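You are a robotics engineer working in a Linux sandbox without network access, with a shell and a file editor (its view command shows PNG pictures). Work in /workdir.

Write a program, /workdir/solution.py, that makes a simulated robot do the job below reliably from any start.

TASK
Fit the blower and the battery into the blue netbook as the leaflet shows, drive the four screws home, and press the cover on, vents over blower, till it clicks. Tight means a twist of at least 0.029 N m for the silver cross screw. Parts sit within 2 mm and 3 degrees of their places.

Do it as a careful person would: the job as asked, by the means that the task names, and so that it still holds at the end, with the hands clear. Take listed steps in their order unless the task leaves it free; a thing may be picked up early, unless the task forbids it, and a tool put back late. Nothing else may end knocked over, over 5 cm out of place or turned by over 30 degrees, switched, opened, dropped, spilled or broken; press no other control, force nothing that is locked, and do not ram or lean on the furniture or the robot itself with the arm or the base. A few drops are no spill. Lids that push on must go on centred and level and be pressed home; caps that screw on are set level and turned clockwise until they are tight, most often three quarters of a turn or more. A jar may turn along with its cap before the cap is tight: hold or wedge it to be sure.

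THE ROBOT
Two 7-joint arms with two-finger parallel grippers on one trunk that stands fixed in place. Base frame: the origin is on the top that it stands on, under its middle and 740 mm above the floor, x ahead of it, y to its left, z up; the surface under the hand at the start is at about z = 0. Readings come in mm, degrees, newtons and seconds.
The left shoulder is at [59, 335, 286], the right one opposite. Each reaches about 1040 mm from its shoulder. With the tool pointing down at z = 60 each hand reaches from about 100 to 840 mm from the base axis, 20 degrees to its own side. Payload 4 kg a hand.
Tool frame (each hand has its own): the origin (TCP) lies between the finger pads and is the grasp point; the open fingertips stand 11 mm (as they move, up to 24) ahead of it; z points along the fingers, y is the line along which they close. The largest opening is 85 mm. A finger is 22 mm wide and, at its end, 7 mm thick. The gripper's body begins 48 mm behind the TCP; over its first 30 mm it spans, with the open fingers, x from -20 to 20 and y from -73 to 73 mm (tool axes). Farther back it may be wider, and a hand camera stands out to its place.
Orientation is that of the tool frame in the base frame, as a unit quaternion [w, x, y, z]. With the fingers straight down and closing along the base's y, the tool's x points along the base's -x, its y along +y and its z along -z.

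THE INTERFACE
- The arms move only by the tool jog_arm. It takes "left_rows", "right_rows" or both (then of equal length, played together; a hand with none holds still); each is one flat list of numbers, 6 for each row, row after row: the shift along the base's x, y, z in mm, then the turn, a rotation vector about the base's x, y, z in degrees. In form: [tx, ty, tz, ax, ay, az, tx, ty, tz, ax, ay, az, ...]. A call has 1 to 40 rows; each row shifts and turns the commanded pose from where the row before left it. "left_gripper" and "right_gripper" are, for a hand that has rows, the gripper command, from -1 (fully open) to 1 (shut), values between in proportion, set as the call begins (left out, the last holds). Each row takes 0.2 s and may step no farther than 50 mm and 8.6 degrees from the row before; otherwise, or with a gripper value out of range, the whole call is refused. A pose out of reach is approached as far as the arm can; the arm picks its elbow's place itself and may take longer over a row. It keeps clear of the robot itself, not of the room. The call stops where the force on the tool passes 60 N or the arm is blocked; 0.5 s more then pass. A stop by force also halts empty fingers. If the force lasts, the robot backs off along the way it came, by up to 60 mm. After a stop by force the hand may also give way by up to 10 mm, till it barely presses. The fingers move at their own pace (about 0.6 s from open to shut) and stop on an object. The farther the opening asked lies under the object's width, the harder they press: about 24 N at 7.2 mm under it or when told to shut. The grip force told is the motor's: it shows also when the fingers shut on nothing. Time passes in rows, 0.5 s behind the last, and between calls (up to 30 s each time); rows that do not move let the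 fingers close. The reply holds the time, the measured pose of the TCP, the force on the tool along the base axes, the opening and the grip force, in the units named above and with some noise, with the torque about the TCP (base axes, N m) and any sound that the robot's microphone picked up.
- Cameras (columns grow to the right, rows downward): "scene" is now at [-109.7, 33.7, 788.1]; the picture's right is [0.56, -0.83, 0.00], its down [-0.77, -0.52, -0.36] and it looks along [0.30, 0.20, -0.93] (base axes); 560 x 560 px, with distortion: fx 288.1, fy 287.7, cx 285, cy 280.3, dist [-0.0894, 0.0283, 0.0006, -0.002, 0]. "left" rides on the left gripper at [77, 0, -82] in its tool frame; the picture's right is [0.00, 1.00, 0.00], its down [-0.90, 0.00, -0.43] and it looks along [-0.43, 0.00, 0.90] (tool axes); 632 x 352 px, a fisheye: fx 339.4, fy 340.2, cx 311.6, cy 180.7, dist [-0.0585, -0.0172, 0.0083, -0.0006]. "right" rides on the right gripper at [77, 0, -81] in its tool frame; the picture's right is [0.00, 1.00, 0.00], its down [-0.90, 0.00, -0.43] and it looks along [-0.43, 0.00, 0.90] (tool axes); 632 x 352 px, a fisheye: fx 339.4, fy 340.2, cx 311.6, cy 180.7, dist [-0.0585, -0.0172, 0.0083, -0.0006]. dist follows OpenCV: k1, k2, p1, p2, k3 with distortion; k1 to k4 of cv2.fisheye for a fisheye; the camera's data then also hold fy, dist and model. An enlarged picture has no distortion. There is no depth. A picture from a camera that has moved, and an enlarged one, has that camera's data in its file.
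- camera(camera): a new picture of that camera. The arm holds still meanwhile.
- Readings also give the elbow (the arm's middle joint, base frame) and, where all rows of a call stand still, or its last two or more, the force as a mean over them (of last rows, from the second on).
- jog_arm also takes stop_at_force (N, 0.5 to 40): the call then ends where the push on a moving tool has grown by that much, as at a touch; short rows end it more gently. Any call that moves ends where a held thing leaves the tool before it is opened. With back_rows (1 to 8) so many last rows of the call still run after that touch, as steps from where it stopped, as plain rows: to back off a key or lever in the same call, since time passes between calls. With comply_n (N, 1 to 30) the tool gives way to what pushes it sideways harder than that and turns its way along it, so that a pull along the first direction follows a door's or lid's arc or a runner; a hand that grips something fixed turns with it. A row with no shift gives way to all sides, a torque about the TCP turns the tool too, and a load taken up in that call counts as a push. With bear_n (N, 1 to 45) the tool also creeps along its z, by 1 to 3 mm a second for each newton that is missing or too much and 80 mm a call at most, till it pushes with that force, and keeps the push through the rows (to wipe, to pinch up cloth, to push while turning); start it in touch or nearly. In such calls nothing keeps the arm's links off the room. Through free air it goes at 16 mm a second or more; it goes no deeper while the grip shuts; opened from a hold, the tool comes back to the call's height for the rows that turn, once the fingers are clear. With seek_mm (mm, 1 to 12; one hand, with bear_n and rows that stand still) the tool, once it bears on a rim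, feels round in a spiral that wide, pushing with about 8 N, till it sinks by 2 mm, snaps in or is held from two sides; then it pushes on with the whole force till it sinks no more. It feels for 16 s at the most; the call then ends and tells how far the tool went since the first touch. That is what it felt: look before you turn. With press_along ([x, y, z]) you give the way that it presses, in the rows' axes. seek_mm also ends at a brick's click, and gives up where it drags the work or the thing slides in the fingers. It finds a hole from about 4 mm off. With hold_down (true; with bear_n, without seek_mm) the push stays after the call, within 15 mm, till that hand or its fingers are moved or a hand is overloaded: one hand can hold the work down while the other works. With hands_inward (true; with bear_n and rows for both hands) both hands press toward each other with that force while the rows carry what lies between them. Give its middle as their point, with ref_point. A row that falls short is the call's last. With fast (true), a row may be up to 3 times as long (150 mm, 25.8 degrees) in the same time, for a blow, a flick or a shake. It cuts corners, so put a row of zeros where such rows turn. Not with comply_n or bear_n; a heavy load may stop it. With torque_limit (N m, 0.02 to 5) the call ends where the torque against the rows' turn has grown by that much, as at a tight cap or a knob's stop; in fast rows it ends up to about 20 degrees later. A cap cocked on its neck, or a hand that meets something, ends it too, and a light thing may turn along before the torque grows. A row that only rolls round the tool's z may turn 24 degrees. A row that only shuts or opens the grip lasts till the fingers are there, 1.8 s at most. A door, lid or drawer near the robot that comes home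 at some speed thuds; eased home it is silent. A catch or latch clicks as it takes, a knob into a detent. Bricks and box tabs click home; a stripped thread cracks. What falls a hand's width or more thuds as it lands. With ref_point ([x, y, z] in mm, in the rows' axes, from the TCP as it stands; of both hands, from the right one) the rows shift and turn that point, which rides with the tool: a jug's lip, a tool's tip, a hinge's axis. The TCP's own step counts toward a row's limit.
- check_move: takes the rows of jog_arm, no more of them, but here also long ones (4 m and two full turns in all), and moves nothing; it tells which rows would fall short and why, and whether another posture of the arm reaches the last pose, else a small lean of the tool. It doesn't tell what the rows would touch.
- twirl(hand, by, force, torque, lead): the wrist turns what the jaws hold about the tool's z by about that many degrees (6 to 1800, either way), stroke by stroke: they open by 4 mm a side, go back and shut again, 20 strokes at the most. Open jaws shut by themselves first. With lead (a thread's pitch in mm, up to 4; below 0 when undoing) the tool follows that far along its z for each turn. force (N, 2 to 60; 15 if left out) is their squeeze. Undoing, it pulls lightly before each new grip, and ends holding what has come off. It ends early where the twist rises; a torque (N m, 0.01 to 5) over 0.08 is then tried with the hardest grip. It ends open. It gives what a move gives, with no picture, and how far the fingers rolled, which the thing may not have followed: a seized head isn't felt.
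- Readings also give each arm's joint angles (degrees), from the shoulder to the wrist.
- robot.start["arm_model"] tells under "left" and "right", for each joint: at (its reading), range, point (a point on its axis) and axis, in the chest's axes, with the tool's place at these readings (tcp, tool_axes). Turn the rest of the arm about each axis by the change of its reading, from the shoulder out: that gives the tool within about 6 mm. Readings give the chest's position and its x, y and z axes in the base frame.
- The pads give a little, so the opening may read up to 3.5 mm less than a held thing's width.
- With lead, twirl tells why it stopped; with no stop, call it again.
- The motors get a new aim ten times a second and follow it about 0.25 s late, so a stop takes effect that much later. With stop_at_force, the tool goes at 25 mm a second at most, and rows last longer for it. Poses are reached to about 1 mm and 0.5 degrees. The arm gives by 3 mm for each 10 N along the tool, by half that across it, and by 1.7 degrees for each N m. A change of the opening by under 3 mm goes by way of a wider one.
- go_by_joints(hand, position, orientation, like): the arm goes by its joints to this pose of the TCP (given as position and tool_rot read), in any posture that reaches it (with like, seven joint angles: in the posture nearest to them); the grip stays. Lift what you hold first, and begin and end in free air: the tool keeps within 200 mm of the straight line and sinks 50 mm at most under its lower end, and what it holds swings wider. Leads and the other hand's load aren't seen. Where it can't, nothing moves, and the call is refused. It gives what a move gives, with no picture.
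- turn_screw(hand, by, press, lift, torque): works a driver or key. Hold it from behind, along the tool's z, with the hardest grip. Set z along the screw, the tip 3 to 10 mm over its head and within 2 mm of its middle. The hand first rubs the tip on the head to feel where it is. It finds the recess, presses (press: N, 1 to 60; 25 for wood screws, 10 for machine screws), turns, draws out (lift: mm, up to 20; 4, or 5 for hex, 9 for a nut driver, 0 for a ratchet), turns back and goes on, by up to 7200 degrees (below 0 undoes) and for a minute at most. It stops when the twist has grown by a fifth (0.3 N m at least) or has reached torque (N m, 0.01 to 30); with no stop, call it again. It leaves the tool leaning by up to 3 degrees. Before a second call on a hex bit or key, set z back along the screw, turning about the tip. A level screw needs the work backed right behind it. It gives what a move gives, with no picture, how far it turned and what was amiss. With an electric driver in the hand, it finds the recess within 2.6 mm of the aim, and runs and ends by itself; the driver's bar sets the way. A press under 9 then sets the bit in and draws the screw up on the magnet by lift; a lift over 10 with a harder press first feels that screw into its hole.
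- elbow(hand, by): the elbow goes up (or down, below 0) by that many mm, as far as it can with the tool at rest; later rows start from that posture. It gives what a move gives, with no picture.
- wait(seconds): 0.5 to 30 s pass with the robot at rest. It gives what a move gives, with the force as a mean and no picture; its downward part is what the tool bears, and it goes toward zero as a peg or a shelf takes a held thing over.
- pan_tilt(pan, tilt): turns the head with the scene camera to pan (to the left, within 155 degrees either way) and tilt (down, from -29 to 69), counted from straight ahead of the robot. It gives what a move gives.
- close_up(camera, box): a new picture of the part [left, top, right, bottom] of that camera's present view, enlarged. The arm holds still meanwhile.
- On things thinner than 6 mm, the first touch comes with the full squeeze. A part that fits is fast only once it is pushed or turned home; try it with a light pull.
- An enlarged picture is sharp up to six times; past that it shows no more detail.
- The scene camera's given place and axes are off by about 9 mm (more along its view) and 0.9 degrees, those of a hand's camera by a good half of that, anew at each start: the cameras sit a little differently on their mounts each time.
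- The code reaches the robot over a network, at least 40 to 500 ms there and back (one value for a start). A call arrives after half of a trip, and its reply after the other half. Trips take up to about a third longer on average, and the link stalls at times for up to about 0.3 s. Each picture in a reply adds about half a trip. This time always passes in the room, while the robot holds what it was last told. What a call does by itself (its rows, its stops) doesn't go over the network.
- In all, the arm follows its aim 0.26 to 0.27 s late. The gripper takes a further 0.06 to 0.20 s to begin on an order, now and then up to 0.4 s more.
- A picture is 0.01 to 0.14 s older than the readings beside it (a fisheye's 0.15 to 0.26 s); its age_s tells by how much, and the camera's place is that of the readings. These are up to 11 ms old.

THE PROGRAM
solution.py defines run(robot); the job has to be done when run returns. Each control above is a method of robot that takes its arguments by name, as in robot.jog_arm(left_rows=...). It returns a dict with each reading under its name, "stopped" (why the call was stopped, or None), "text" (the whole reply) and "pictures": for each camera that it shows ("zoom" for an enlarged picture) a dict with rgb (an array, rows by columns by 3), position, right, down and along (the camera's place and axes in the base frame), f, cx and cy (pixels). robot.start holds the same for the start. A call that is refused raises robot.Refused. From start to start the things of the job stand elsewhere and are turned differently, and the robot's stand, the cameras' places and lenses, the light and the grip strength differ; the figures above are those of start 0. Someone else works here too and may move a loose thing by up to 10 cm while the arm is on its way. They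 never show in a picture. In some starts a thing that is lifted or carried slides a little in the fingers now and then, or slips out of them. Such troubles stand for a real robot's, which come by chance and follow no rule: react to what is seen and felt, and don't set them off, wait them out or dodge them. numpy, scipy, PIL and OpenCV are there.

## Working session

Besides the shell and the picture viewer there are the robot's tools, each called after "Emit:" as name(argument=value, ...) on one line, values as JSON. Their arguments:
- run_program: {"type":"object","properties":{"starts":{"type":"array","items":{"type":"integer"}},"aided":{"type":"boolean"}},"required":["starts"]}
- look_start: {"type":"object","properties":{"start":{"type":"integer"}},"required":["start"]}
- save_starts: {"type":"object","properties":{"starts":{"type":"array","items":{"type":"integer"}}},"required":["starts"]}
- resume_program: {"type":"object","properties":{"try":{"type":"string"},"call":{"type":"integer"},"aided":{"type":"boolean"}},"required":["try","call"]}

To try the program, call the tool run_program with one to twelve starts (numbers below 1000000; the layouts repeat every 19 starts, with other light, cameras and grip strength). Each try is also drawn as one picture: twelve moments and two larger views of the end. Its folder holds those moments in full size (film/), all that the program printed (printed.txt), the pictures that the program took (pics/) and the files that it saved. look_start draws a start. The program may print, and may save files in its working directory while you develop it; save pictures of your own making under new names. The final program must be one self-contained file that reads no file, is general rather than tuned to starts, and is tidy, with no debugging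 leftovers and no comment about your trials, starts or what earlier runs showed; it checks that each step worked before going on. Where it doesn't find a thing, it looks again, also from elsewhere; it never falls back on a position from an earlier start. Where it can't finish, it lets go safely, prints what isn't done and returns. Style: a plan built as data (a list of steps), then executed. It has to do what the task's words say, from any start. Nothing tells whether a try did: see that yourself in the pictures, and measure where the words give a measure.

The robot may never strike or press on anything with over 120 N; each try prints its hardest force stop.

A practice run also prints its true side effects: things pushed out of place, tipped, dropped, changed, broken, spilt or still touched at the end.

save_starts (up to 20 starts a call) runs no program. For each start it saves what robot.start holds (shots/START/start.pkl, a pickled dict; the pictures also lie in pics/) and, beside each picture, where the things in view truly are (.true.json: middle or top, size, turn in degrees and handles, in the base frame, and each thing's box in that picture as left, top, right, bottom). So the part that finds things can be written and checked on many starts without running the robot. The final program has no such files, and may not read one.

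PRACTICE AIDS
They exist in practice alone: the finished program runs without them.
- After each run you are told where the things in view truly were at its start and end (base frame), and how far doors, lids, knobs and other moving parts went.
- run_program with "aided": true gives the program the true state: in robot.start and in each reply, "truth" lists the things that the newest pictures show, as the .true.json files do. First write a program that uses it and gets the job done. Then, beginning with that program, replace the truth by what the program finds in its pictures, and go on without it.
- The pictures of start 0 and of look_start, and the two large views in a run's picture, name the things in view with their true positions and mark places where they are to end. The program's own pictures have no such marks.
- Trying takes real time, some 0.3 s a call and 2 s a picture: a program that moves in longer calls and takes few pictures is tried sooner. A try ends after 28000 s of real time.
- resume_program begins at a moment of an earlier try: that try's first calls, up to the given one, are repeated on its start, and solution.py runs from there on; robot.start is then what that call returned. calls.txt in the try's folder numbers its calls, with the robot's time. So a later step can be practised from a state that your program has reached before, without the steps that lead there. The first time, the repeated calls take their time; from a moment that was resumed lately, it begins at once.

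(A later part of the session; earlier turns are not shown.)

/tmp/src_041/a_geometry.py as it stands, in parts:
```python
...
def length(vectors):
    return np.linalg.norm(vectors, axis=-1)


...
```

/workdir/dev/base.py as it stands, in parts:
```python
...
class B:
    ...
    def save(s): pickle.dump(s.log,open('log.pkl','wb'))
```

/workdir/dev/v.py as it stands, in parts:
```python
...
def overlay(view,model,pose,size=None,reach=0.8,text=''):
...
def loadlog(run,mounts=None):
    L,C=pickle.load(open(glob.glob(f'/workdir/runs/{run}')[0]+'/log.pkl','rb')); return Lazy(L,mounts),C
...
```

Emit:
run_program(starts=[104,105,106,108,110,111,116,118], aided=true)

```text
start 104: the program ran to its end; ended at 497 s after 296 calls; force stops 0; side effects: none; picture: runs/044_start104/film.png
truly, at the start (base frame, mm): netbook blower middle [332.0, -416.0, 4.0], turned -170.0 degrees; flat netbook battery middle [290.0, -208.0, 17.0], turned 0.0 degrees; silver cross screw middle [293.0, -290.0, 6.0], turned 127.0 degrees; silver cross screw middle [130.0, -159.0, 6.0], turned -174.0 degrees; silver cross screw middle [348.0, -266.0, 6.0], turned -69.0 degrees; silver cross screw middle [219.0, -442.0, 6.0], turned -132.0 degrees; blue netbook cover middle [317.0, 408.0, 22.0], turned -33.0 degrees; leaflet middle [536.0, -69.0, 133.0], turned -92.0 degrees; green cross screwdriver middle [384.0, -334.0, 70.0], turned -86.0 degrees; screwdriver foot middle [383.0, -334.0, 20.0], turned -86.0 degrees; screw rail middle [200.0, -335.0, 9.0], turned -90.0 degrees; blue netbook middle [285.0, 0.0, 13.0], turned -90.0 degrees; new case fan middle [220.0, -500.0, 5.0], turned -90.0 degrees
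truly, at the end (base frame, mm): netbook blower middle [332.0, -416.0, 4.0], turned -170.0 degrees; flat netbook battery middle [298.0, -140.0, 28.0], turned -28.0 degrees; silver cross screw middle [294.0, -360.0, 3.0], turned -64.0 degrees; silver cross screw middle [277.0, -39.0, 16.0], turned -162.0 degrees; silver cross screw middle [149.0, -421.0, 3.0], turned -113.0 degrees; blue netbook cover middle [317.0, 408.0, 22.0], turned -33.0 degrees; green cross screwdriver middle [238.0, -188.0, 20.0], turned -141.0 degrees; battery rest middle [290.0, -215.0, 6.0], turned 0.0 degrees; screw rail middle [200.0, -335.0, 9.0], turned -90.0 degrees; screwdriver foot middle [384.0, -334.0, 20.0], turned -86.0 degrees; blue netbook middle [285.0, 0.0, 13.0], turned -90.0 degrees; new case fan middle [220.0, -500.0, 5.0], turned -90.0 degrees; leaflet middle [536.0, -69.0, 133.0], turned -92.0 degrees

start 105: the program ran to its end; ended at 395 s after 249 calls; force stops 0; side effects: none; picture: runs/044_start105/film.png
truly, at the start (base frame, mm): netbook blower middle [280.0, -166.0, 4.0], turned -112.0 degrees; flat netbook battery middle [310.0, -14.0, 17.0], turned -2.0 degrees; silver cross screw middle [140.0, -233.0, 6.0], turned -142.0 degrees; silver cross screw middle [145.0, 137.0, 6.0], turned -123.0 degrees; silver cross screw middle [101.0, 13.0, 6.0], turned -18.0 degrees; silver cross screw middle [28.0, 132.0, 6.0], turned -69.0 degrees; blue netbook cover middle [288.0, 483.0, 22.0], turned -167.0 degrees; green cross screwdriver middle [392.0, -143.0, 70.0], turned -73.0 degrees; leaflet middle [583.0, 167.0, 133.0], turned -96.0 degrees; screwdriver foot middle [391.0, -143.0, 20.0], turned -73.0 degrees; blue netbook middle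 [285.0, 200.0, 13.0], turned -90.0 degrees; battery rest middle [310.0, -21.0, 6.0], turned -2.0 degrees; cover rest middle [320.0, 551.0, 10.0], turned 101.0 degrees; screw rail middle [200.0, -135.0, 9.0], turned -90.0 degrees
truly, at the end (base frame, mm): netbook blower middle [280.0, -166.0, 4.0], turned -112.0 degrees; flat netbook battery middle [242.0, 201.0, 15.0], turned -90.0 degrees; silver cross screw middle [139.0, -120.0, 6.0], turned 125.0 degrees; silver cross screw middle [199.0, 253.0, 13.0], turned 158.0 degrees; silver cross screw middle [186.0, 204.0, 5.0], turned 1.0 degrees; silver cross screw middle [282.0, 287.0, 16.0], turned -129.0 degrees; blue netbook cover middle [288.0, 483.0, 22.0], turned -167.0 degrees; green cross screwdriver middle [291.0, 94.0, 23.0], turned 99.0 degrees; battery rest middle [310.0, -21.0, 6.0], turned -2.0 degrees; blue netbook middle [285.0, 200.0, 13.0], turned -90.0 degrees; screwdriver foot middle [391.0, -143.0, 20.0], turned -73.0 degrees; leaflet middle [583.0, 167.0, 133.0], turned -96.0 degrees; screw rail middle [200.0, -135.0, 9.0], turned -90.0 degrees; new case fan middle [220.0, -300.0, 5.0], turned -90.0 degrees

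start 106: the program ran to its end; ended at 341 s after 217 calls; force stops 0; side effects: none; picture: runs/044_start106/film.png
truly, at the start (base frame, mm): netbook blower middle [236.0, -112.0, 4.0], turned 178.0 degrees; flat netbook battery middle [220.0, -20.0, 17.0], turned -2.0 degrees; silver cross screw middle [307.0, -188.0, 6.0], turned 29.0 degrees; silver cross screw middle [97.0, 78.0, 6.0], turned -174.0 degrees; silver cross screw middle [225.0, -190.0, 6.0], turned -124.0 degrees; silver cross screw middle [259.0, -194.0, 6.0], turned 154.0 degrees; blue netbook cover middle [284.0, 574.0, 23.0], turned 74.0 degrees; green cross screwdriver middle [403.0, -119.0, 70.0], turned -113.0 degrees; screwdriver foot middle [403.0, -119.0, 20.0], turned -113.0 degrees; leaflet middle [482.0, 154.0, 133.0], turned -86.0 degrees; battery rest middle [220.0, -27.0, 6.0], turned -2.0 degrees; screw rail middle [150.0, -135.0, 9.0], turned -90.0 degrees; blue netbook middle [235.0, 200.0, 13.0], turned -90.0 degrees; new case fan middle [170.0, -300.0, 5.0], turned -90.0 degrees; leaflet middle [429.0, -500.0, 133.0], turned -90.0 degrees
truly, at the end (base frame, mm): netbook blower middle [236.0, -112.0, 4.0], turned 178.0 degrees; flat netbook battery middle [191.0, 201.0, 15.0], turned -90.0 degrees; silver cross screw middle [195.0, 166.0, 26.0], turned 84.0 degrees; silver cross screw middle [216.0, 308.0, 13.0], turned 104.0 degrees; blue netbook cover middle [284.0, 574.0, 23.0], turned 74.0 degrees; green cross screwdriver middle [183.0, 214.0, 30.0], turned -161.0 degrees; blue netbook middle [235.0, 200.0, 13.0], turned -90.0 degrees; battery rest middle [220.0, -27.0, 6.0], turned -2.0 degrees; leaflet middle [482.0, 154.0, 133.0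], turned -86.0 degrees; screw rail middle [150.0, -135.0, 9.0], turned -90.0 degrees; screwdriver foot middle [403.0, -118.0, 20.0], turned -113.0 degrees

start 108: the program ran to its end; ended at 517 s after 337 calls; force stops 0; side effects: none; picture: runs/044_start108/film.png
truly, at the start (base frame, mm): netbook blower middle [46.0, -99.0, 4.0], turned 17.0 degrees; flat netbook battery middle [240.0, -258.0, 17.0], turned 0.0 degrees; silver cross screw middle [221.0, -372.0, 6.0], turned 117.0 degrees; silver cross screw middle [66.0, -106.0, 14.0], turned -100.0 degrees; silver cross screw middle [194.0, -444.0, 6.0], turned -3.0 degrees; blue netbook cover middle [300.0, 289.0, 23.0], turned -153.0 degrees; green cross screwdriver middle [351.0, -342.0, 70.0], turned -92.0 degrees; leaflet middle [493.0, -153.0, 133.0], turned -90.0 degrees; screwdriver foot middle [350.0, -342.0, 20.0], turned -92.0 degrees; leaflet middle [429.0, -750.0, 133.0], turned -90.0 degrees; blue netbook middle [235.0, -50.0, 13.0], turned -90.0 degrees; new case fan middle [170.0, -550.0, 5.0], turned -90.0 degrees; mini computer lid middle [215.0, -720.0, 63.0], turned -90.0 degrees; screw rail middle [150.0, -385.0, 9.0], turned -90.0 degrees; battery rest middle [240.0, -265.0, 6.0], turned 0.0 degrees; cover rest middle [355.0, 231.0, 10.0], turned 105.0 degrees
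truly, at the end (base frame, mm): netbook blower middle [46.0, -99.0, 4.0], turned 17.0 degrees; flat netbook battery middle [192.0, -50.0, 15.0], turned -90.0 degrees; silver cross screw middle [232.0, 15.0, 16.0], turned -33.0 degrees; silver cross screw middle [66.0, -106.0, 14.0], turned -100.0 degrees; silver cross screw middle [185.0, -71.0, 22.0], turned -155.0 degrees; blue netbook cover middle [300.0, 289.0, 23.0], turned -153.0 degrees; green cross screwdriver middle [10.0, 97.0, 11.0], turned 77.0 degrees; blue netbook middle [235.0, -50.0, 13.0], turned -90.0 degrees; cover rest middle [355.0, 231.0, 10.0], turned 105.0 degrees

start 110: the program ran to its end; ended at 766 s after 477 calls; force stops 0; side effects: none; picture: runs/044_start110/film.png
truly, at the start (base frame, mm): netbook blower middle [241.0, 69.0, 4.0], turned 56.0 degrees; flat netbook battery middle [238.0, 230.0, 17.0], turned -1.0 degrees; silver cross screw middle [104.0, 154.0, 6.0], turned 103.0 degrees; silver cross screw middle [229.0, 139.0, 6.0], turned -122.0 degrees; silver cross screw middle [21.0, 231.0, 6.0], turned 95.0 degrees; blue netbook cover middle [98.0, 770.0, 22.0], turned -154.0 degrees; leaflet middle [514.0, 465.0, 133.0], turned -87.0 degrees; green cross screwdriver middle [381.0, 130.0, 70.0], turned -103.0 degrees; screwdriver foot middle [380.0, 131.0, 20.0], turned -103.0 degrees; blue netbook middle [235.0, 450.0, 13.0], turned -90.0 degrees; battery rest middle [238.0, 223.0, 6.0], turned -1.0 degrees; screw rail middle [150.0, 115.0, 9.0], turned -90.0 degrees; new case fan middle [170.0, -50.0, 5.0], turned -90.0 degrees; leaflet middle [429.0, -250.0, 133.0], turned -90.0 degrees; mini computer lid middle [215.0, -220.0, 63.0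], turned -90.0 degrees; mini computer middle [215.0, -220.0, 29.0], turned -90.0 degrees
truly, at the end (base frame, mm): netbook blower middle [241.0, 69.0, 4.0], turned 56.0 degrees; flat netbook battery middle [192.0, 451.0, 15.0], turned -90.0 degrees; silver cross screw middle [208.0, 470.0, 26.0], turned -4.0 degrees; blue netbook cover middle [98.0, 770.0, 22.0], turned -154.0 degrees; green cross screwdriver middle [336.0, 106.0, 11.0], turned 34.0 degrees; screwdriver foot middle [380.0, 130.0, 20.0], turned -105.0 degrees; battery rest middle [238.0, 223.0, 6.0], turned -1.0 degrees; screw rail middle [150.0, 115.0, 9.0], turned -90.0 degrees; new case fan middle [170.0, -50.0, 5.0], turned -90.0 degrees; mini computer lid middle [215.0, -220.0, 63.0], turned -90.0 degrees; mini computer middle [215.0, -220.0, 29.0], turned -90.0 degrees; blue netbook middle [235.0, 450.0, 13.0], turned -90.0 degrees; leaflet middle [429.0, -250.0, 133.0], turned -90.0 degrees; knurled thumb screw middle [156.0, -279.0, 63.0], turned -90.0 degrees; leaflet middle [514.0, 465.0, 133.0], turned -87.0 degrees

start 111: the program ran to its end; ended at 355 s after 170 calls; force stops 0; side effects: nb driver is still touched; picture: runs/044_start111/film.png
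truly, at the start (base frame, mm): netbook blower middle [238.0, 30.0, 4.0], turned -90.0 degrees; flat netbook battery middle [256.0, 136.0, 17.0], turned 1.0 degrees; silver cross screw middle [272.0, -25.0, 6.0], turned 26.0 degrees; silver cross screw middle [86.0, -129.0, 6.0], turned 19.0 degrees; silver cross screw middle [112.0, 93.0, 6.0], turned 154.0 degrees; silver cross screw middle [243.0, 18.0, 14.0], turned 37.0 degrees; blue netbook cover middle [197.0, 724.0, 23.0], turned -133.0 degrees; green cross screwdriver middle [353.0, 35.0, 70.0], turned -118.0 degrees; screwdriver foot middle [353.0, 36.0, 20.0], turned -118.0 degrees; leaflet middle [526.0, 354.0, 133.0], turned -83.0 degrees; screw rail middle [150.0, 15.0, 9.0], turned -90.0 degrees; blue netbook middle [235.0, 350.0, 13.0], turned -90.0 degrees; new case fan middle [170.0, -150.0, 5.0], turned -90.0 degrees; leaflet middle [429.0, -350.0, 133.0], turned -90.0 degrees; mini computer lid middle [215.0, -320.0, 63.0], turned -90.0 degrees; mini computer middle [215.0, -320.0, 29.0], turned -90.0 degrees
truly, at the end (base frame, mm): netbook blower middle [238.0, 30.0, 4.0], turned -90.0 degrees; flat netbook battery middle [256.0, 135.0, 17.0], turned 1.0 degrees; silver cross screw middle [273.0, -41.0, 3.0], turned 50.0 degrees; silver cross screw middle [100.0, -120.0, 6.0], turned 18.0 degrees; silver cross screw middle [165.0, 351.0, 13.0], turned 57.0 degrees; silver cross screw middle [243.0, 18.0, 14.0], turned 37.0 degrees; blue netbook cover middle [197.0, 724.0, 23.0], turned -133.0 degrees; green cross screwdriver middle [353.0, 35.0, 129.0], turned -118.0 degrees; screwdriver foot middle [353.0, 36.0, 20.0], turned -118.0 degrees; screw rail middle [150.0, 15.0, 9.0], turned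 -90.0 degrees; new case fan middle [170.0, -150.0, 5.0], turned -90.0 degrees; leaflet middle [526.0, 354.0, 133.0], turned -83.0 degrees; blue netbook middle [235.0, 350.0, 13.0], turned -90.0 degrees; mini computer lid middle [215.0, -320.0, 63.0], turned -90.0 degrees; leaflet middle [429.0, -350.0, 133.0], turned -90.0 degrees; mini computer middle [215.0, -320.0, 29.0], turned -90.0 degrees

start 116: the program ran to its end; ended at 646 s after 408 calls; force stops 0; side effects: none; picture: runs/044_start116/film.png
truly, at the start (base frame, mm): netbook blower middle [225.0, -68.0, 4.0], turned -92.0 degrees; flat netbook battery middle [222.0, 42.0, 17.0], turned -8.0 degrees; silver cross screw middle [93.0, 152.0, 6.0], turned -7.0 degrees; silver cross screw middle [-1.0, 182.0, 6.0], turned 128.0 degrees; silver cross screw middle [90.0, 190.0, 6.0], turned 1.0 degrees; blue netbook cover middle [198.0, 558.0, 23.0], turned -4.0 degrees; green cross screwdriver middle [333.0, -89.0, 70.0], turned -85.0 degrees; screwdriver foot middle [332.0, -89.0, 20.0], turned -85.0 degrees; battery rest middle [221.0, 35.0, 6.0], turned -8.0 degrees; leaflet middle [499.0, 293.0, 133.0], turned -93.0 degrees; screw rail middle [150.0, -85.0, 9.0], turned -90.0 degrees; blue netbook middle [235.0, 250.0, 13.0], turned -90.0 degrees; cover rest middle [237.0, 556.0, 10.0], turned 68.0 degrees; new case fan middle [170.0, -250.0, 5.0], turned -90.0 degrees
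truly, at the end (base frame, mm): netbook blower middle [231.0, -78.0, 4.0], turned -71.0 degrees; flat netbook battery middle [191.0, 250.0, 15.0], turned -90.0 degrees; silver cross screw middle [237.0, 134.0, 14.0], turned -127.0 degrees; silver cross screw middle [38.0, 102.0, 3.0], turned 28.0 degrees; silver cross screw middle [278.0, 321.0, 13.0], turned 100.0 degrees; silver cross screw middle [452.0, 42.0, 3.0], turned 130.0 degrees; blue netbook cover middle [198.0, 558.0, 23.0], turned -4.0 degrees; green cross screwdriver middle [236.0, -35.0, 10.0], turned 96.0 degrees; screw rail middle [150.0, -85.0, 9.0], turned -90.0 degrees; screwdriver foot middle [332.0, -89.0, 20.0], turned -85.0 degrees; battery rest middle [221.0, 35.0, 6.0], turned -8.0 degrees; new case fan middle [170.0, -250.0, 5.0], turned -90.0 degrees; mini computer lid middle [215.0, -420.0, 63.0], turned -90.0 degrees; blue netbook middle [235.0, 250.0, 13.0], turned -90.0 degrees; mini computer middle [215.0, -420.0, 29.0], turned -90.0 degrees; leaflet middle [429.0, -450.0, 133.0], turned -90.0 degrees

start 118: the program ran to its end; ended at 527 s after 311 calls; force stops 0; side effects: none; picture: runs/044_start118/film.png
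truly, at the start (base frame, mm): netbook blower middle [253.0, -38.0, 4.0], turned -118.0 degrees; flat netbook battery middle [253.0, 126.0, 17.0], turned 2.0 degrees; silver cross screw middle [100.0, -38.0, 6.0], turned 155.0 degrees; silver cross screw middle [5.0, 183.0, 6.0], turned 79.0 degrees; silver cross screw middle [241.0, -38.0, 14.0], turned 20.0 degrees; silver cross screw middle [245.0, 34.0, 6.0], turned 67.0 degrees; blue netbook cover middle [169.0, 724.0, 22.0], turned 150.0 degrees; green cross screwdriver middle [348.0, 27.0, 70.0], turned -92.0 degrees; screwdriver foot middle [347.0, 27.0, 20.0], turned -92.0 degrees; battery rest middle [253.0, 119.0, 6.0], turned 2.0 degrees; screw rail middle [150.0, 15.0, 9.0], turned -90.0 degrees; leaflet middle [532.0, 298.0, 133.0], turned -88.0 degrees; new case fan middle [170.0, -150.0, 5.0], turned -90.0 degrees; blue netbook middle [235.0, 350.0, 13.0], turned -90.0 degrees; leaflet middle [429.0, -350.0, 133.0], turned -90.0 degrees; mini computer lid middle [215.0, -320.0, 63.0], turned -90.0 degrees
truly, at the end (base frame, mm): netbook blower middle [253.0, -38.0, 4.0], turned -118.0 degrees; flat netbook battery middle [241.0, 370.0, 23.0], turned -90.0 degrees; silver cross screw middle [240.0, -199.0, 6.0], turned -149.0 degrees; silver cross screw middle [185.0, 444.0, 16.0], turned -108.0 degrees; silver cross screw middle [241.0, -38.0, 14.0], turned 20.0 degrees; silver cross screw middle [248.0, 37.0, 3.0], turned 64.0 degrees; blue netbook cover middle [169.0, 724.0, 22.0], turned 150.0 degrees; green cross screwdriver middle [110.0, 265.0, 11.0], turned 72.0 degrees; battery rest middle [253.0, 119.0, 6.0], turned 2.0 degrees; blue netbook middle [235.0, 350.0, 13.0], turned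 -90.0 degrees; screw rail middle [150.0, 15.0, 9.0], turned -90.0 degrees; screwdriver foot middle [347.0, 27.0, 20.0], turned -92.0 degrees; new case fan middle [170.0, -150.0, 5.0], turned -90.0 degrees
```

```bash
cd /workdir; for d in runs/044_*; do echo $d; grep -h "DROP\|TROUBLE\|CRASH\|REFUSED" $d/trace.txt | sed 's/silver cross //; s/green cross //' | cut -c1-170; done
```

```text
runs/044_start104
[72 p28 t146] TROUBLE the held thing slipped out of the fingers
[87 p30 t176] TROUBLE Slipped('the held thing slipped out of the fingers')
[124 p39 t231] DROP screw from [277.8, -37.4, 69.5, -90.2, 2.0] netbook uv [37. -7.] -> [39. -8. 16.] moved 2 tilt 0
[148 p44 t269] DROP screw from [300.2, -279.3, 25.1, 29.8, 5.4] netbook uv [279.  16.] -> [280.  16.   6.] moved 1 tilt 0
[262 p87 t436] DROP screw from [280.0, -360.3, 70.2, -90.3, 9.6] netbook uv [360.  -4.] -> [360.  10.   3.] moved 14 tilt 75
[290 p92 t485] DROP screwdriver from [243.7, -107.6, 78.8, -90.0, 3.5] netbook uv [108. -41.] -> [188. -46.  20.] moved 81 tilt 96
runs/044_start105
[121 p33 t210] DROP screw from [239.5, 240.3, 43.9, -90.7, 8.8] netbook uv [-40. -45.] -> [-53. -86.  13.] moved 42 tilt 75
[148 p38 t246] DROP screw from [247.0, 218.1, 68.7, -89.9, 3.0] netbook uv [-18. -38.] -> [-87.  -3.  16.] moved 77 tilt 180
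[179 p43 t294] DROP screw from [139.7, -120.0, 24.6, -90.0, 3.2] netbook uv [ 320. -145.] -> [ 320. -146.    6.] moved 1 tilt 0
[212 p52 t345] DROP screw from [184.7, 209.2, 69.8, 30.1, 10.5] netbook uv [  -9. -100.] -> [ -4. -99.   5.] moved 5 tilt 74
[243 p57 t388] DROP screwdriver from [233.2, 113.5, 45.4, -90.1, 5.9] netbook uv [ 87. -52.] -> [106.   6.  23.] moved 61 tilt 90
runs/044_start106
[102 p33 t177] DROP screw from [185.9, 167.3, 43.6, -90.2, 4.2] netbook uv [ 33. -49.] -> [ 33. -47.  22.] moved 1 tilt 75
[131 p38 t228] DROP screw from [218.7, 270.8, 69.4, -90.3, 8.1] netbook uv [-71. -16.] -> [-108.  -19.   13.] moved 37 tilt 75
[155 p43 t259] DROP screw from [300.0, -180.5, 25.3, -0.0, 0.0] netbook uv [380.  67.] -> [380.  67.   6.] moved 1 tilt 0
[179 p48 t289] DROP screw from [260.2, -199.8, 70.3, -0.1, 1.9] netbook uv [400.  27.] -> [400.  27.   6.] moved 0 tilt 0
[210 p53 t332] DROP screwdriver from [179.1, 145.1, 62.4, -14.9, 1.0] netbook uv [ 55. -55.] -> [-14. -52.  30.] moved 69 tilt 90
runs/044_start108
[121 p39 t207] DROP screw from [230.6, 12.5, 44.3, -149.9, 0.2] netbook uv [-62.  -4.] -> [-65.  -2.  16.] moved 3 tilt 0
[152 p44 t257] DROP screw from [178.1, -125.3, 69.2, -14.6, 3.3] netbook uv [ 75. -57.] -> [ 21. -49.  22.] moved 55 tilt 75
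[183 p49 t300] DROP screw from [400.2, -399.9, 24.5, -45.1, 4.6] netbook uv [351. 164.] -> [354. 176.   6.] moved 12 tilt 180
[308 p102 t464] TROUBLE Trouble('no loose screw is in sight')
[331 p105 t506] DROP screwdriver from [210.4, 9.3, 65.2, -89.8, 4.8] netbook uv [-59. -24.] -> [-147. -225.   11.] moved 219 tilt 90
runs/044_start110
[150 p45 t308]    !! REFUSED go_by_joints go_by_joints was refused: it found no way there; nothing moved left from [-70.0, 29.0, 2.0, 141.0, -39.0, 38.0, -11.0] to [-72.0
[157 p46 t320] DROP screw from [223.5, 440.5, 44.9, -104.9, 6.7] netbook uv [  9. -11.] -> [-3. -7. 16.] moved 13 tilt 180
[188 p51 t373] DROP screw from [208.9, 470.9, 69.2, 134.9, 4.3] netbook uv [-21. -26.] -> [-20. -26.  26.] moved 1 tilt 0
[218 p56 t420] DROP screw from [99.3, 120.2, 25.1, -0.5, 6.3] netbook uv [ 330. -135.] -> [ 325. -137.    3.] moved 5 tilt 75
[439 p154 t712] TROUBLE Trouble('no loose screw is in sight')
[470 p157 t758] DROP screwdriver from [319.9, 160.2, 57.3, 0.0, 1.9] netbook uv [290.  86.] -> [344. 102.  11.] moved 57 tilt 90
runs/044_start111
[69 p28 t165] TROUBLE the battery can't be brought to its place as it is held
[70 p28 t167] TROUBLE Trouble("the battery can't be brought to its place as it is held")
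[95 p31 t211] DROP screw from [205.6, 333.0, 69.0, -89.9, 8.1] netbook uv [ 17. -29.] -> [ -1. -70.  13.] moved 44 tilt 75
[123 p36 t264] DROP screw from [280.4, -40.6, 24.8, 0.5, 8.9] netbook uv [390.  45.] -> [391.  37.   3.] moved 7 tilt 75
[147 p41 t311] DROP screw from [100.4, -120.1, 70.1, 0.0, 3.7] netbook uv [ 470. -135.] -> [ 470. -136.    6.] moved 0 tilt 0
[170 p45 t355] TROUBLE Trouble("the screwdriver can't be brought to its place as it is held")
runs/044_start116
[118 p39 t213] DROP screw from [221.2, 147.0, 43.5, -90.3, 9.3] netbook uv [103. -13.] -> [116.   3.  14.] moved 20 tilt 57
[145 p44 t252] DROP screw from [211.9, 295.5, 69.1, -119.8, 5.5] netbook uv [-46. -22.] -> [-71.  44.  13.] moved 71 tilt 75
[171 p49 t294] DROP screw from [39.7, 99.6, 25.1, -134.8, 2.3] netbook uv [ 151. -194.] -> [ 148. -196.    3.] moved 3 tilt 75
[378 p133 t600] TROUBLE Trouble('no loose screw is in sight')
[402 p136 t638] DROP screwdriver from [272.1, -59.3, 53.5, 0.3, 6.8] netbook uv [309.  37.] -> [285.   1.  10.] moved 43 tilt 87
runs/044_start118
[71 p28 t139]    !! REFUSED go_by_joints go_by_joints was refused: it found no way there; nothing moved right from [71.0, 52.0, -3.0, 66.0, 2.0, 62.0, 61.0] to [80.0, 66.
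[72 p28 t141]    !! REFUSED go_by_joints go_by_joints was refused: it found no way there; nothing moved right from [75.0, 59.0, -1.0, 50.0, 1.0, 71.0, 36.0] to [80.0, 66.
[73 p28 t143]    !! REFUSED go_by_joints go_by_joints was refused: it found no way there; nothing moved right from [78.0, 62.0, 1.0, 43.0, -1.0, 75.0, 24.0] to [80.0, 66.
[74 p28 t144]    !! REFUSED go_by_joints go_by_joints was refused: it found no way there; nothing moved right from [80.0, 66.0, 3.0, 36.0, -3.0, 79.0, 12.0] to [80.0, 67.
[75 p28 t145] TROUBLE the right arm can't get to [185. 350.  62.]
[77 p28 t148]    !! REFUSED go_by_joints go_by_joints was refused: it found no way there; nothing moved right from [76.0, 78.0, 3.0, 10.0, -3.0, 92.0, 14.0] to [74.0, 83.
[78 p28 t150]    !! REFUSED go_by_joints go_by_joints was refused: it found no way there; nothing moved right from [75.0, 81.0, 2.0, 4.0, -4.0, 96.0, 15.0] to [74.0, 83.0
[79 p28 t150] TROUBLE Trouble("the right arm can't get to [237. 375.  65.]")
[110 p31 t214] DROP screw from [175.9, 431.1, 68.4, -74.9, 3.5] netbook uv [-81. -59.] -> [-94. -50.  16.] moved 16 tilt 180
[135 p36 t248] DROP screw from [240.5, 39.7, 24.4, 0.0, 0.0] netbook uv [310.   6.] -> [313.  13.   3.] moved 8 tilt 74
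[269 p84 t465] DROP screw from [240.3, -200.4, 71.0, 44.9, 1.0] netbook uv [550.   2.] -> [549.   2.   6.] moved 1 tilt 0
[296 p89 t508] DROP screwdriver from [204.3, 251.2, 72.0, -89.5, 5.0] netbook uv [ 99. -31.] -> [  84. -125.   11.] moved 95 tilt 90
```

```bash
cd /workdir; for r in 111 118; do grep -v "TRUE\|specks\|search" runs/044_start$r/trace.txt | sed -n '1,200p' | awk '/best_grasp battery/{f=1} f' | head -22 | cut -c1-250; echo; done; grep REFUSED runs/044_start110/trace.txt | cut -c60-300
```

```text
[58 p26 t104]   best_grasp battery -> Grasp(right [0.0, 0.0, 21.8, 0.0, 0.0] [67.0, 45.0, 0.0, 95.0, 0.0, 40.0, 114.0] -11)
[58 p26 t104]   use right -> right
[61 p27 t140]   screw_heads [p26] [255.7, 128.8, 22.0] -> [Head([166.6, 143.3, 0.0] 0.96 0.01) Head([173.0, 244.7, 0.0] 0.90 0.05) Head([145.3, 116.7, 0.0] 0.88 0.08) Head([366.6, 120.2, 0.0] 0.84 0.02) Head([317.1, 164.0, 0.0] 0.74 0.14) Head([192.8
[61 p27 t140]   screw_heads [p26] [255.7, 128.8, 22.0] -> [Head([174.8, 141.8, 22.0] 0.96 0.01) Head([180.7, 234.2, 22.0] 0.92 0.06) Head([155.4, 117.6, 22.0] 0.82 0.09) Head([365.7, 20.1, 22.0] 0.76 0.02) Head([188.6, 142.0, 22.0] 0.72 0.02) Head([3
[61 p27 t140]   best_grasp battery -> Grasp(right [0.0, -0.0, 21.8, -0.0, 0.0] [67.0, 45.0, 0.0, 95.0, 0.0, 40.0, 114.0] -11)
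[61 p27 t140]   best_grasp battery -> Grasp(right [0.0, -0.0, 21.8, -0.0, 0.0] [67.0, 45.0, 0.0, 95.0, 0.0, 40.0, 114.0] -11)
[62 p27 t144]   jog {'right_gripper': -0.5492957746478873} [226.0, 111.0, 146.4, 29.9, 155.0] j3,7 [0.0, -86.0] open 66.0 [0.0, -0.1, -0.1] [0.0, 0.02, -0.02] 
[65 p28 t157]   fit_lying BATTERY [p26 p27] -> Fit([255.7, 129.0, 12.0, 0.9, 0.0] 0.91 0.95)
[65 p28 t157]   measure BATTERY [p27] -> Fit([255.7, 129.0, 12.0, 0.9, 0.0] 0.90 0.75)
[68 p28 t164]   jog {'right_gripper': 1.0} [255.9, 129.0, 34.2, -179.2, 179.8] j3,7 [-5.0, 110.0] open 52.2 [0.4, -1.2, -0.7] [0.01, 0.0, 0.02] 
[68 p28 t164]   hold battery [0.3, -0.1, 22.2, 179.9, 179.8] -> None
[69 p28 t165]   take battery -> True
[69 p28 t165] TROUBLE the battery can't be brought to its place as it is held
[70 p28 t167] TROUBLE Trouble("the battery can't be brought to its place as it is held")
[71 p28 t168]   jog {'right_gripper': 0.295774647887324} [256.4, 128.5, 99.9, -179.2, 180.0] j3,7 [-8.0, 109.0] open 52.2 [-0.6, -0.3, -1.3] [0.0, 0.0, -0.02] 
[72 p28 t170]   jog {'right_gripper': -0.43661971830985924} [256.4, 128.6, 100.1, -179.2, 179.9] j3,7 [-8.0, 109.0] open 61.8 [0.6, 0.1, -0.1] [-0.02, 0.01, -0.02] 
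[73 p28 t171]   best_grasp screw 1 -> Grasp(right [0.0, 0.0, 30.6, -15.0, 0.0] [83.0, 39.0, 0.0, 110.0, 0.0, 30.0, 82.0] 26)
[73 p28 t171]   use right -> right
[76 p29 t175]   screw_heads [p28] [113.0, 93.0, 12.0] -> [Head([112.1, 93.1, 0.0] 0.92 0.64)]
[76 p29 t175]   best_grasp screw 1 -> Grasp(right [0.0, 0.0, 30.6, -15.0, 0.0] [83.0, 39.0, 0.0, 110.0, 0.0, 30.0, 82.0] 26)
[77 p29 t177]   jog {'right_gripper': 0.5070422535211268} [175.2, 93.4, 88.5, -179.9, 169.9] j3,7 [-1.0, 121.0] open 21.6 [-0.3, 1.2, -1.2] [0.01, 0.02, -0.01] 
[81 p30 t184]   screw_heads [p29] [112.1, 93.1, 0.0] -> [Head([112.1, 93.1, 0.0] 0.79 0.05)]

[58 p26 t73]   best_grasp battery -> Grasp(right [0.0, 0.0, 21.8, -0.0, 0.0] [67.0, 44.0, 0.0, 97.0, 0.0, 39.0, 115.0] -10)
[58 p26 t73]   use right -> right
[61 p27 t106]   screw_heads [p26] [253.3, 118.5, 22.0] -> [Head([164.0, 131.9, 0.0] 0.96 0.00) Head([173.7, 245.9, 0.0] 0.89 0.00) Head([142.9, 105.1, 0.0] 0.88 0.01) Head([364.2, 111.4, 0.0] 0.86 0.01) Head([245.4, 33.8, 0.0] 0.85 0.03) Head([190.2,
[61 p27 t106]   screw_heads [p26] [253.3, 118.5, 22.0] -> [Head([172.3, 130.3, 22.0] 0.96 0.00) Head([180.9, 233.5, 22.0] 0.92 0.03) Head([246.3, 41.2, 22.0] 0.83 0.04) Head([153.0, 105.9, 22.0] 0.83 0.01) Head([354.3, 111.9, 22.0] 0.76 0.01) Head([1
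[61 p27 t106]   best_grasp battery -> Grasp(right [0.0, 0.0, 21.8, -0.0, 0.0] [67.0, 44.0, 0.0, 97.0, 0.0, 39.0, 115.0] -10)
[61 p27 t106]   best_grasp battery -> Grasp(right [0.0, 0.0, 21.8, -0.0, 0.0] [67.0, 44.0, 0.0, 97.0, 0.0, 39.0, 115.0] -10)
[62 p27 t110]   jog {'right_gripper': -0.5492957746478873} [228.8, 94.7, 146.5, 44.8, 155.1] j3,7 [0.0, -68.0] open 65.8 [-0.3, 0.0, -0.2] [0.0, 0.03, -0.02] 
[65 p28 t121]   fit_lying BATTERY [p26 p27] -> Fit([253.4, 118.5, 12.0, 1.7, 0.0] 0.94 0.95)
[65 p28 t121]   measure BATTERY [p27] -> Fit([253.4, 118.5, 12.0, 1.7, 0.0] 0.94 0.77)
[68 p28 t126]   jog {'right_gripper': 1.0} [253.7, 118.8, 33.6, -178.2, 179.8] j3,7 [-4.0, 111.0] open 51.8 [0.4, -0.2, 0.0] [-0.03, -0.02, 0.01] 
[68 p28 t126]   hold battery [0.3, -0.3, 21.6, -179.9, 179.8] -> None
[69 p28 t127]   take battery -> True
[71 p28 t139]    !! REFUSED go_by_joints go_by_joints was refused: it found no way there; nothing moved right from [71.0, 52.0, -3.0, 66.0, 2.0, 62.0, 61.0] to [80.0, 66.0, 0.0, 36.0, 0.0, 79.0, 10.0] [185.0, 350.0, 87.0]
[72 p28 t141]    !! REFUSED go_by_joints go_by_joints was refused: it found no way there; nothing moved right from [75.0, 59.0, -1.0, 50.0, 1.0, 71.0, 36.0] to [80.0, 66.0, 0.0, 36.0, 0.0, 79.0, 10.0] [185.0, 350.0, 87.0]
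[73 p28 t143]    !! REFUSED go_by_joints go_by_joints was refused: it found no way there; nothing moved right from [78.0, 62.0, 1.0, 43.0, -1.0, 75.0, 24.0] to [80.0, 66.0, 0.0, 36.0, 0.0, 79.0, 10.0] [185.0, 350.0, 87.0]
[74 p28 t144]    !! REFUSED go_by_joints go_by_joints was refused: it found no way there; nothing moved right from [80.0, 66.0, 3.0, 36.0, -3.0, 79.0, 12.0] to [80.0, 67.0, 0.0, 38.0, 0.0, 76.0, 10.0] [185.0, 350.0, 62.0]
[75 p28 t145] TROUBLE the right arm can't get to [185. 350.  62.]
[77 p28 t148]    !! REFUSED go_by_joints go_by_joints was refused: it found no way there; nothing moved right from [76.0, 78.0, 3.0, 10.0, -3.0, 92.0, 14.0] to [74.0, 83.0, 3.0, 0.0, -7.0, 101.0, 15.0] [237.0, 374.0, 65.0]
[78 p28 t150]    !! REFUSED go_by_joints go_by_joints was refused: it found no way there; nothing moved right from [75.0, 81.0, 2.0, 4.0, -4.0, 96.0, 15.0] to [74.0, 83.0, 2.0, 0.0, -6.0, 101.0, 15.0] [237.0, 375.0, 65.0]
[79 p28 t150] TROUBLE Trouble("the right arm can't get to [237. 375.  65.]")
[80 p28 t151]   jog {'right_gripper': 0.295774647887324} [234.8, 369.5, 68.6, 90.0, 177.9] j3,7 [2.0, 15.0] open 51.8 [0.8, 0.1, -0.9] [-0.02, -0.01, 0.0] 
[81 p28 t152]   jog {'right_gripper': -0.42723004694835676} [234.8, 369.5, 68.8, 90.0, 177.9] j3,7 [2.0, 15.0] open 61.3 [-0.3, -1.1, 0.3] [0.02, -0.02, -0.03] 

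refused: it found no way there; nothing moved left from [-70.0, 29.0, 2.0, 141.0, -39.0, 38.0, -11.0] to [-72.0, 26.0, 2.0, 146.0, -49.0, 33.0, 3.0] [220.0, 440.0, 77.0]
```

```bash
cd /workdir/dev && cat > s5.py <<'EOF'
from v import *
ims=[];dr=[]
for run in sorted(glob.glob('/workdir/runs/044_*')):
    run=run.split('/')[-1]; V,C=loadlog(run)
    for i,d in enumerate(V.L):
        if d['tag'].startswith('drop') and d['radius']==21:
            t=min([t for t in d['truth'] if t['name']=='silver cross screw'],key=lambda t:length(np.array(t['centre'][:2])-d['point'][:2]))
            if t['tilt']>100 or 50<t['tilt']<70: ims.append(overlay(V[i],None,None,520,text=f'{run} {i} {t["tilt"]}').crop((130,130,390,390)))
        if d['tag'].startswith('drop') and d['radius']==90 and not V.L[i-1]['tag'].startswith('drop'): dr.append(overlay(V[i],None,None,390,text=f'{run} {i}'))
W=Image.new('RGB',(1560,260+780))
for k,I in enumerate(ims[:6]): W.paste(I,(260*k,0))
for k,I in enumerate(dr[:8]): W.paste(I,(390*(k%4),260+390*(k//4)))
W.save('/tmp/a.png')
EOF
python3 s5.py
```

```text
(no output)
```

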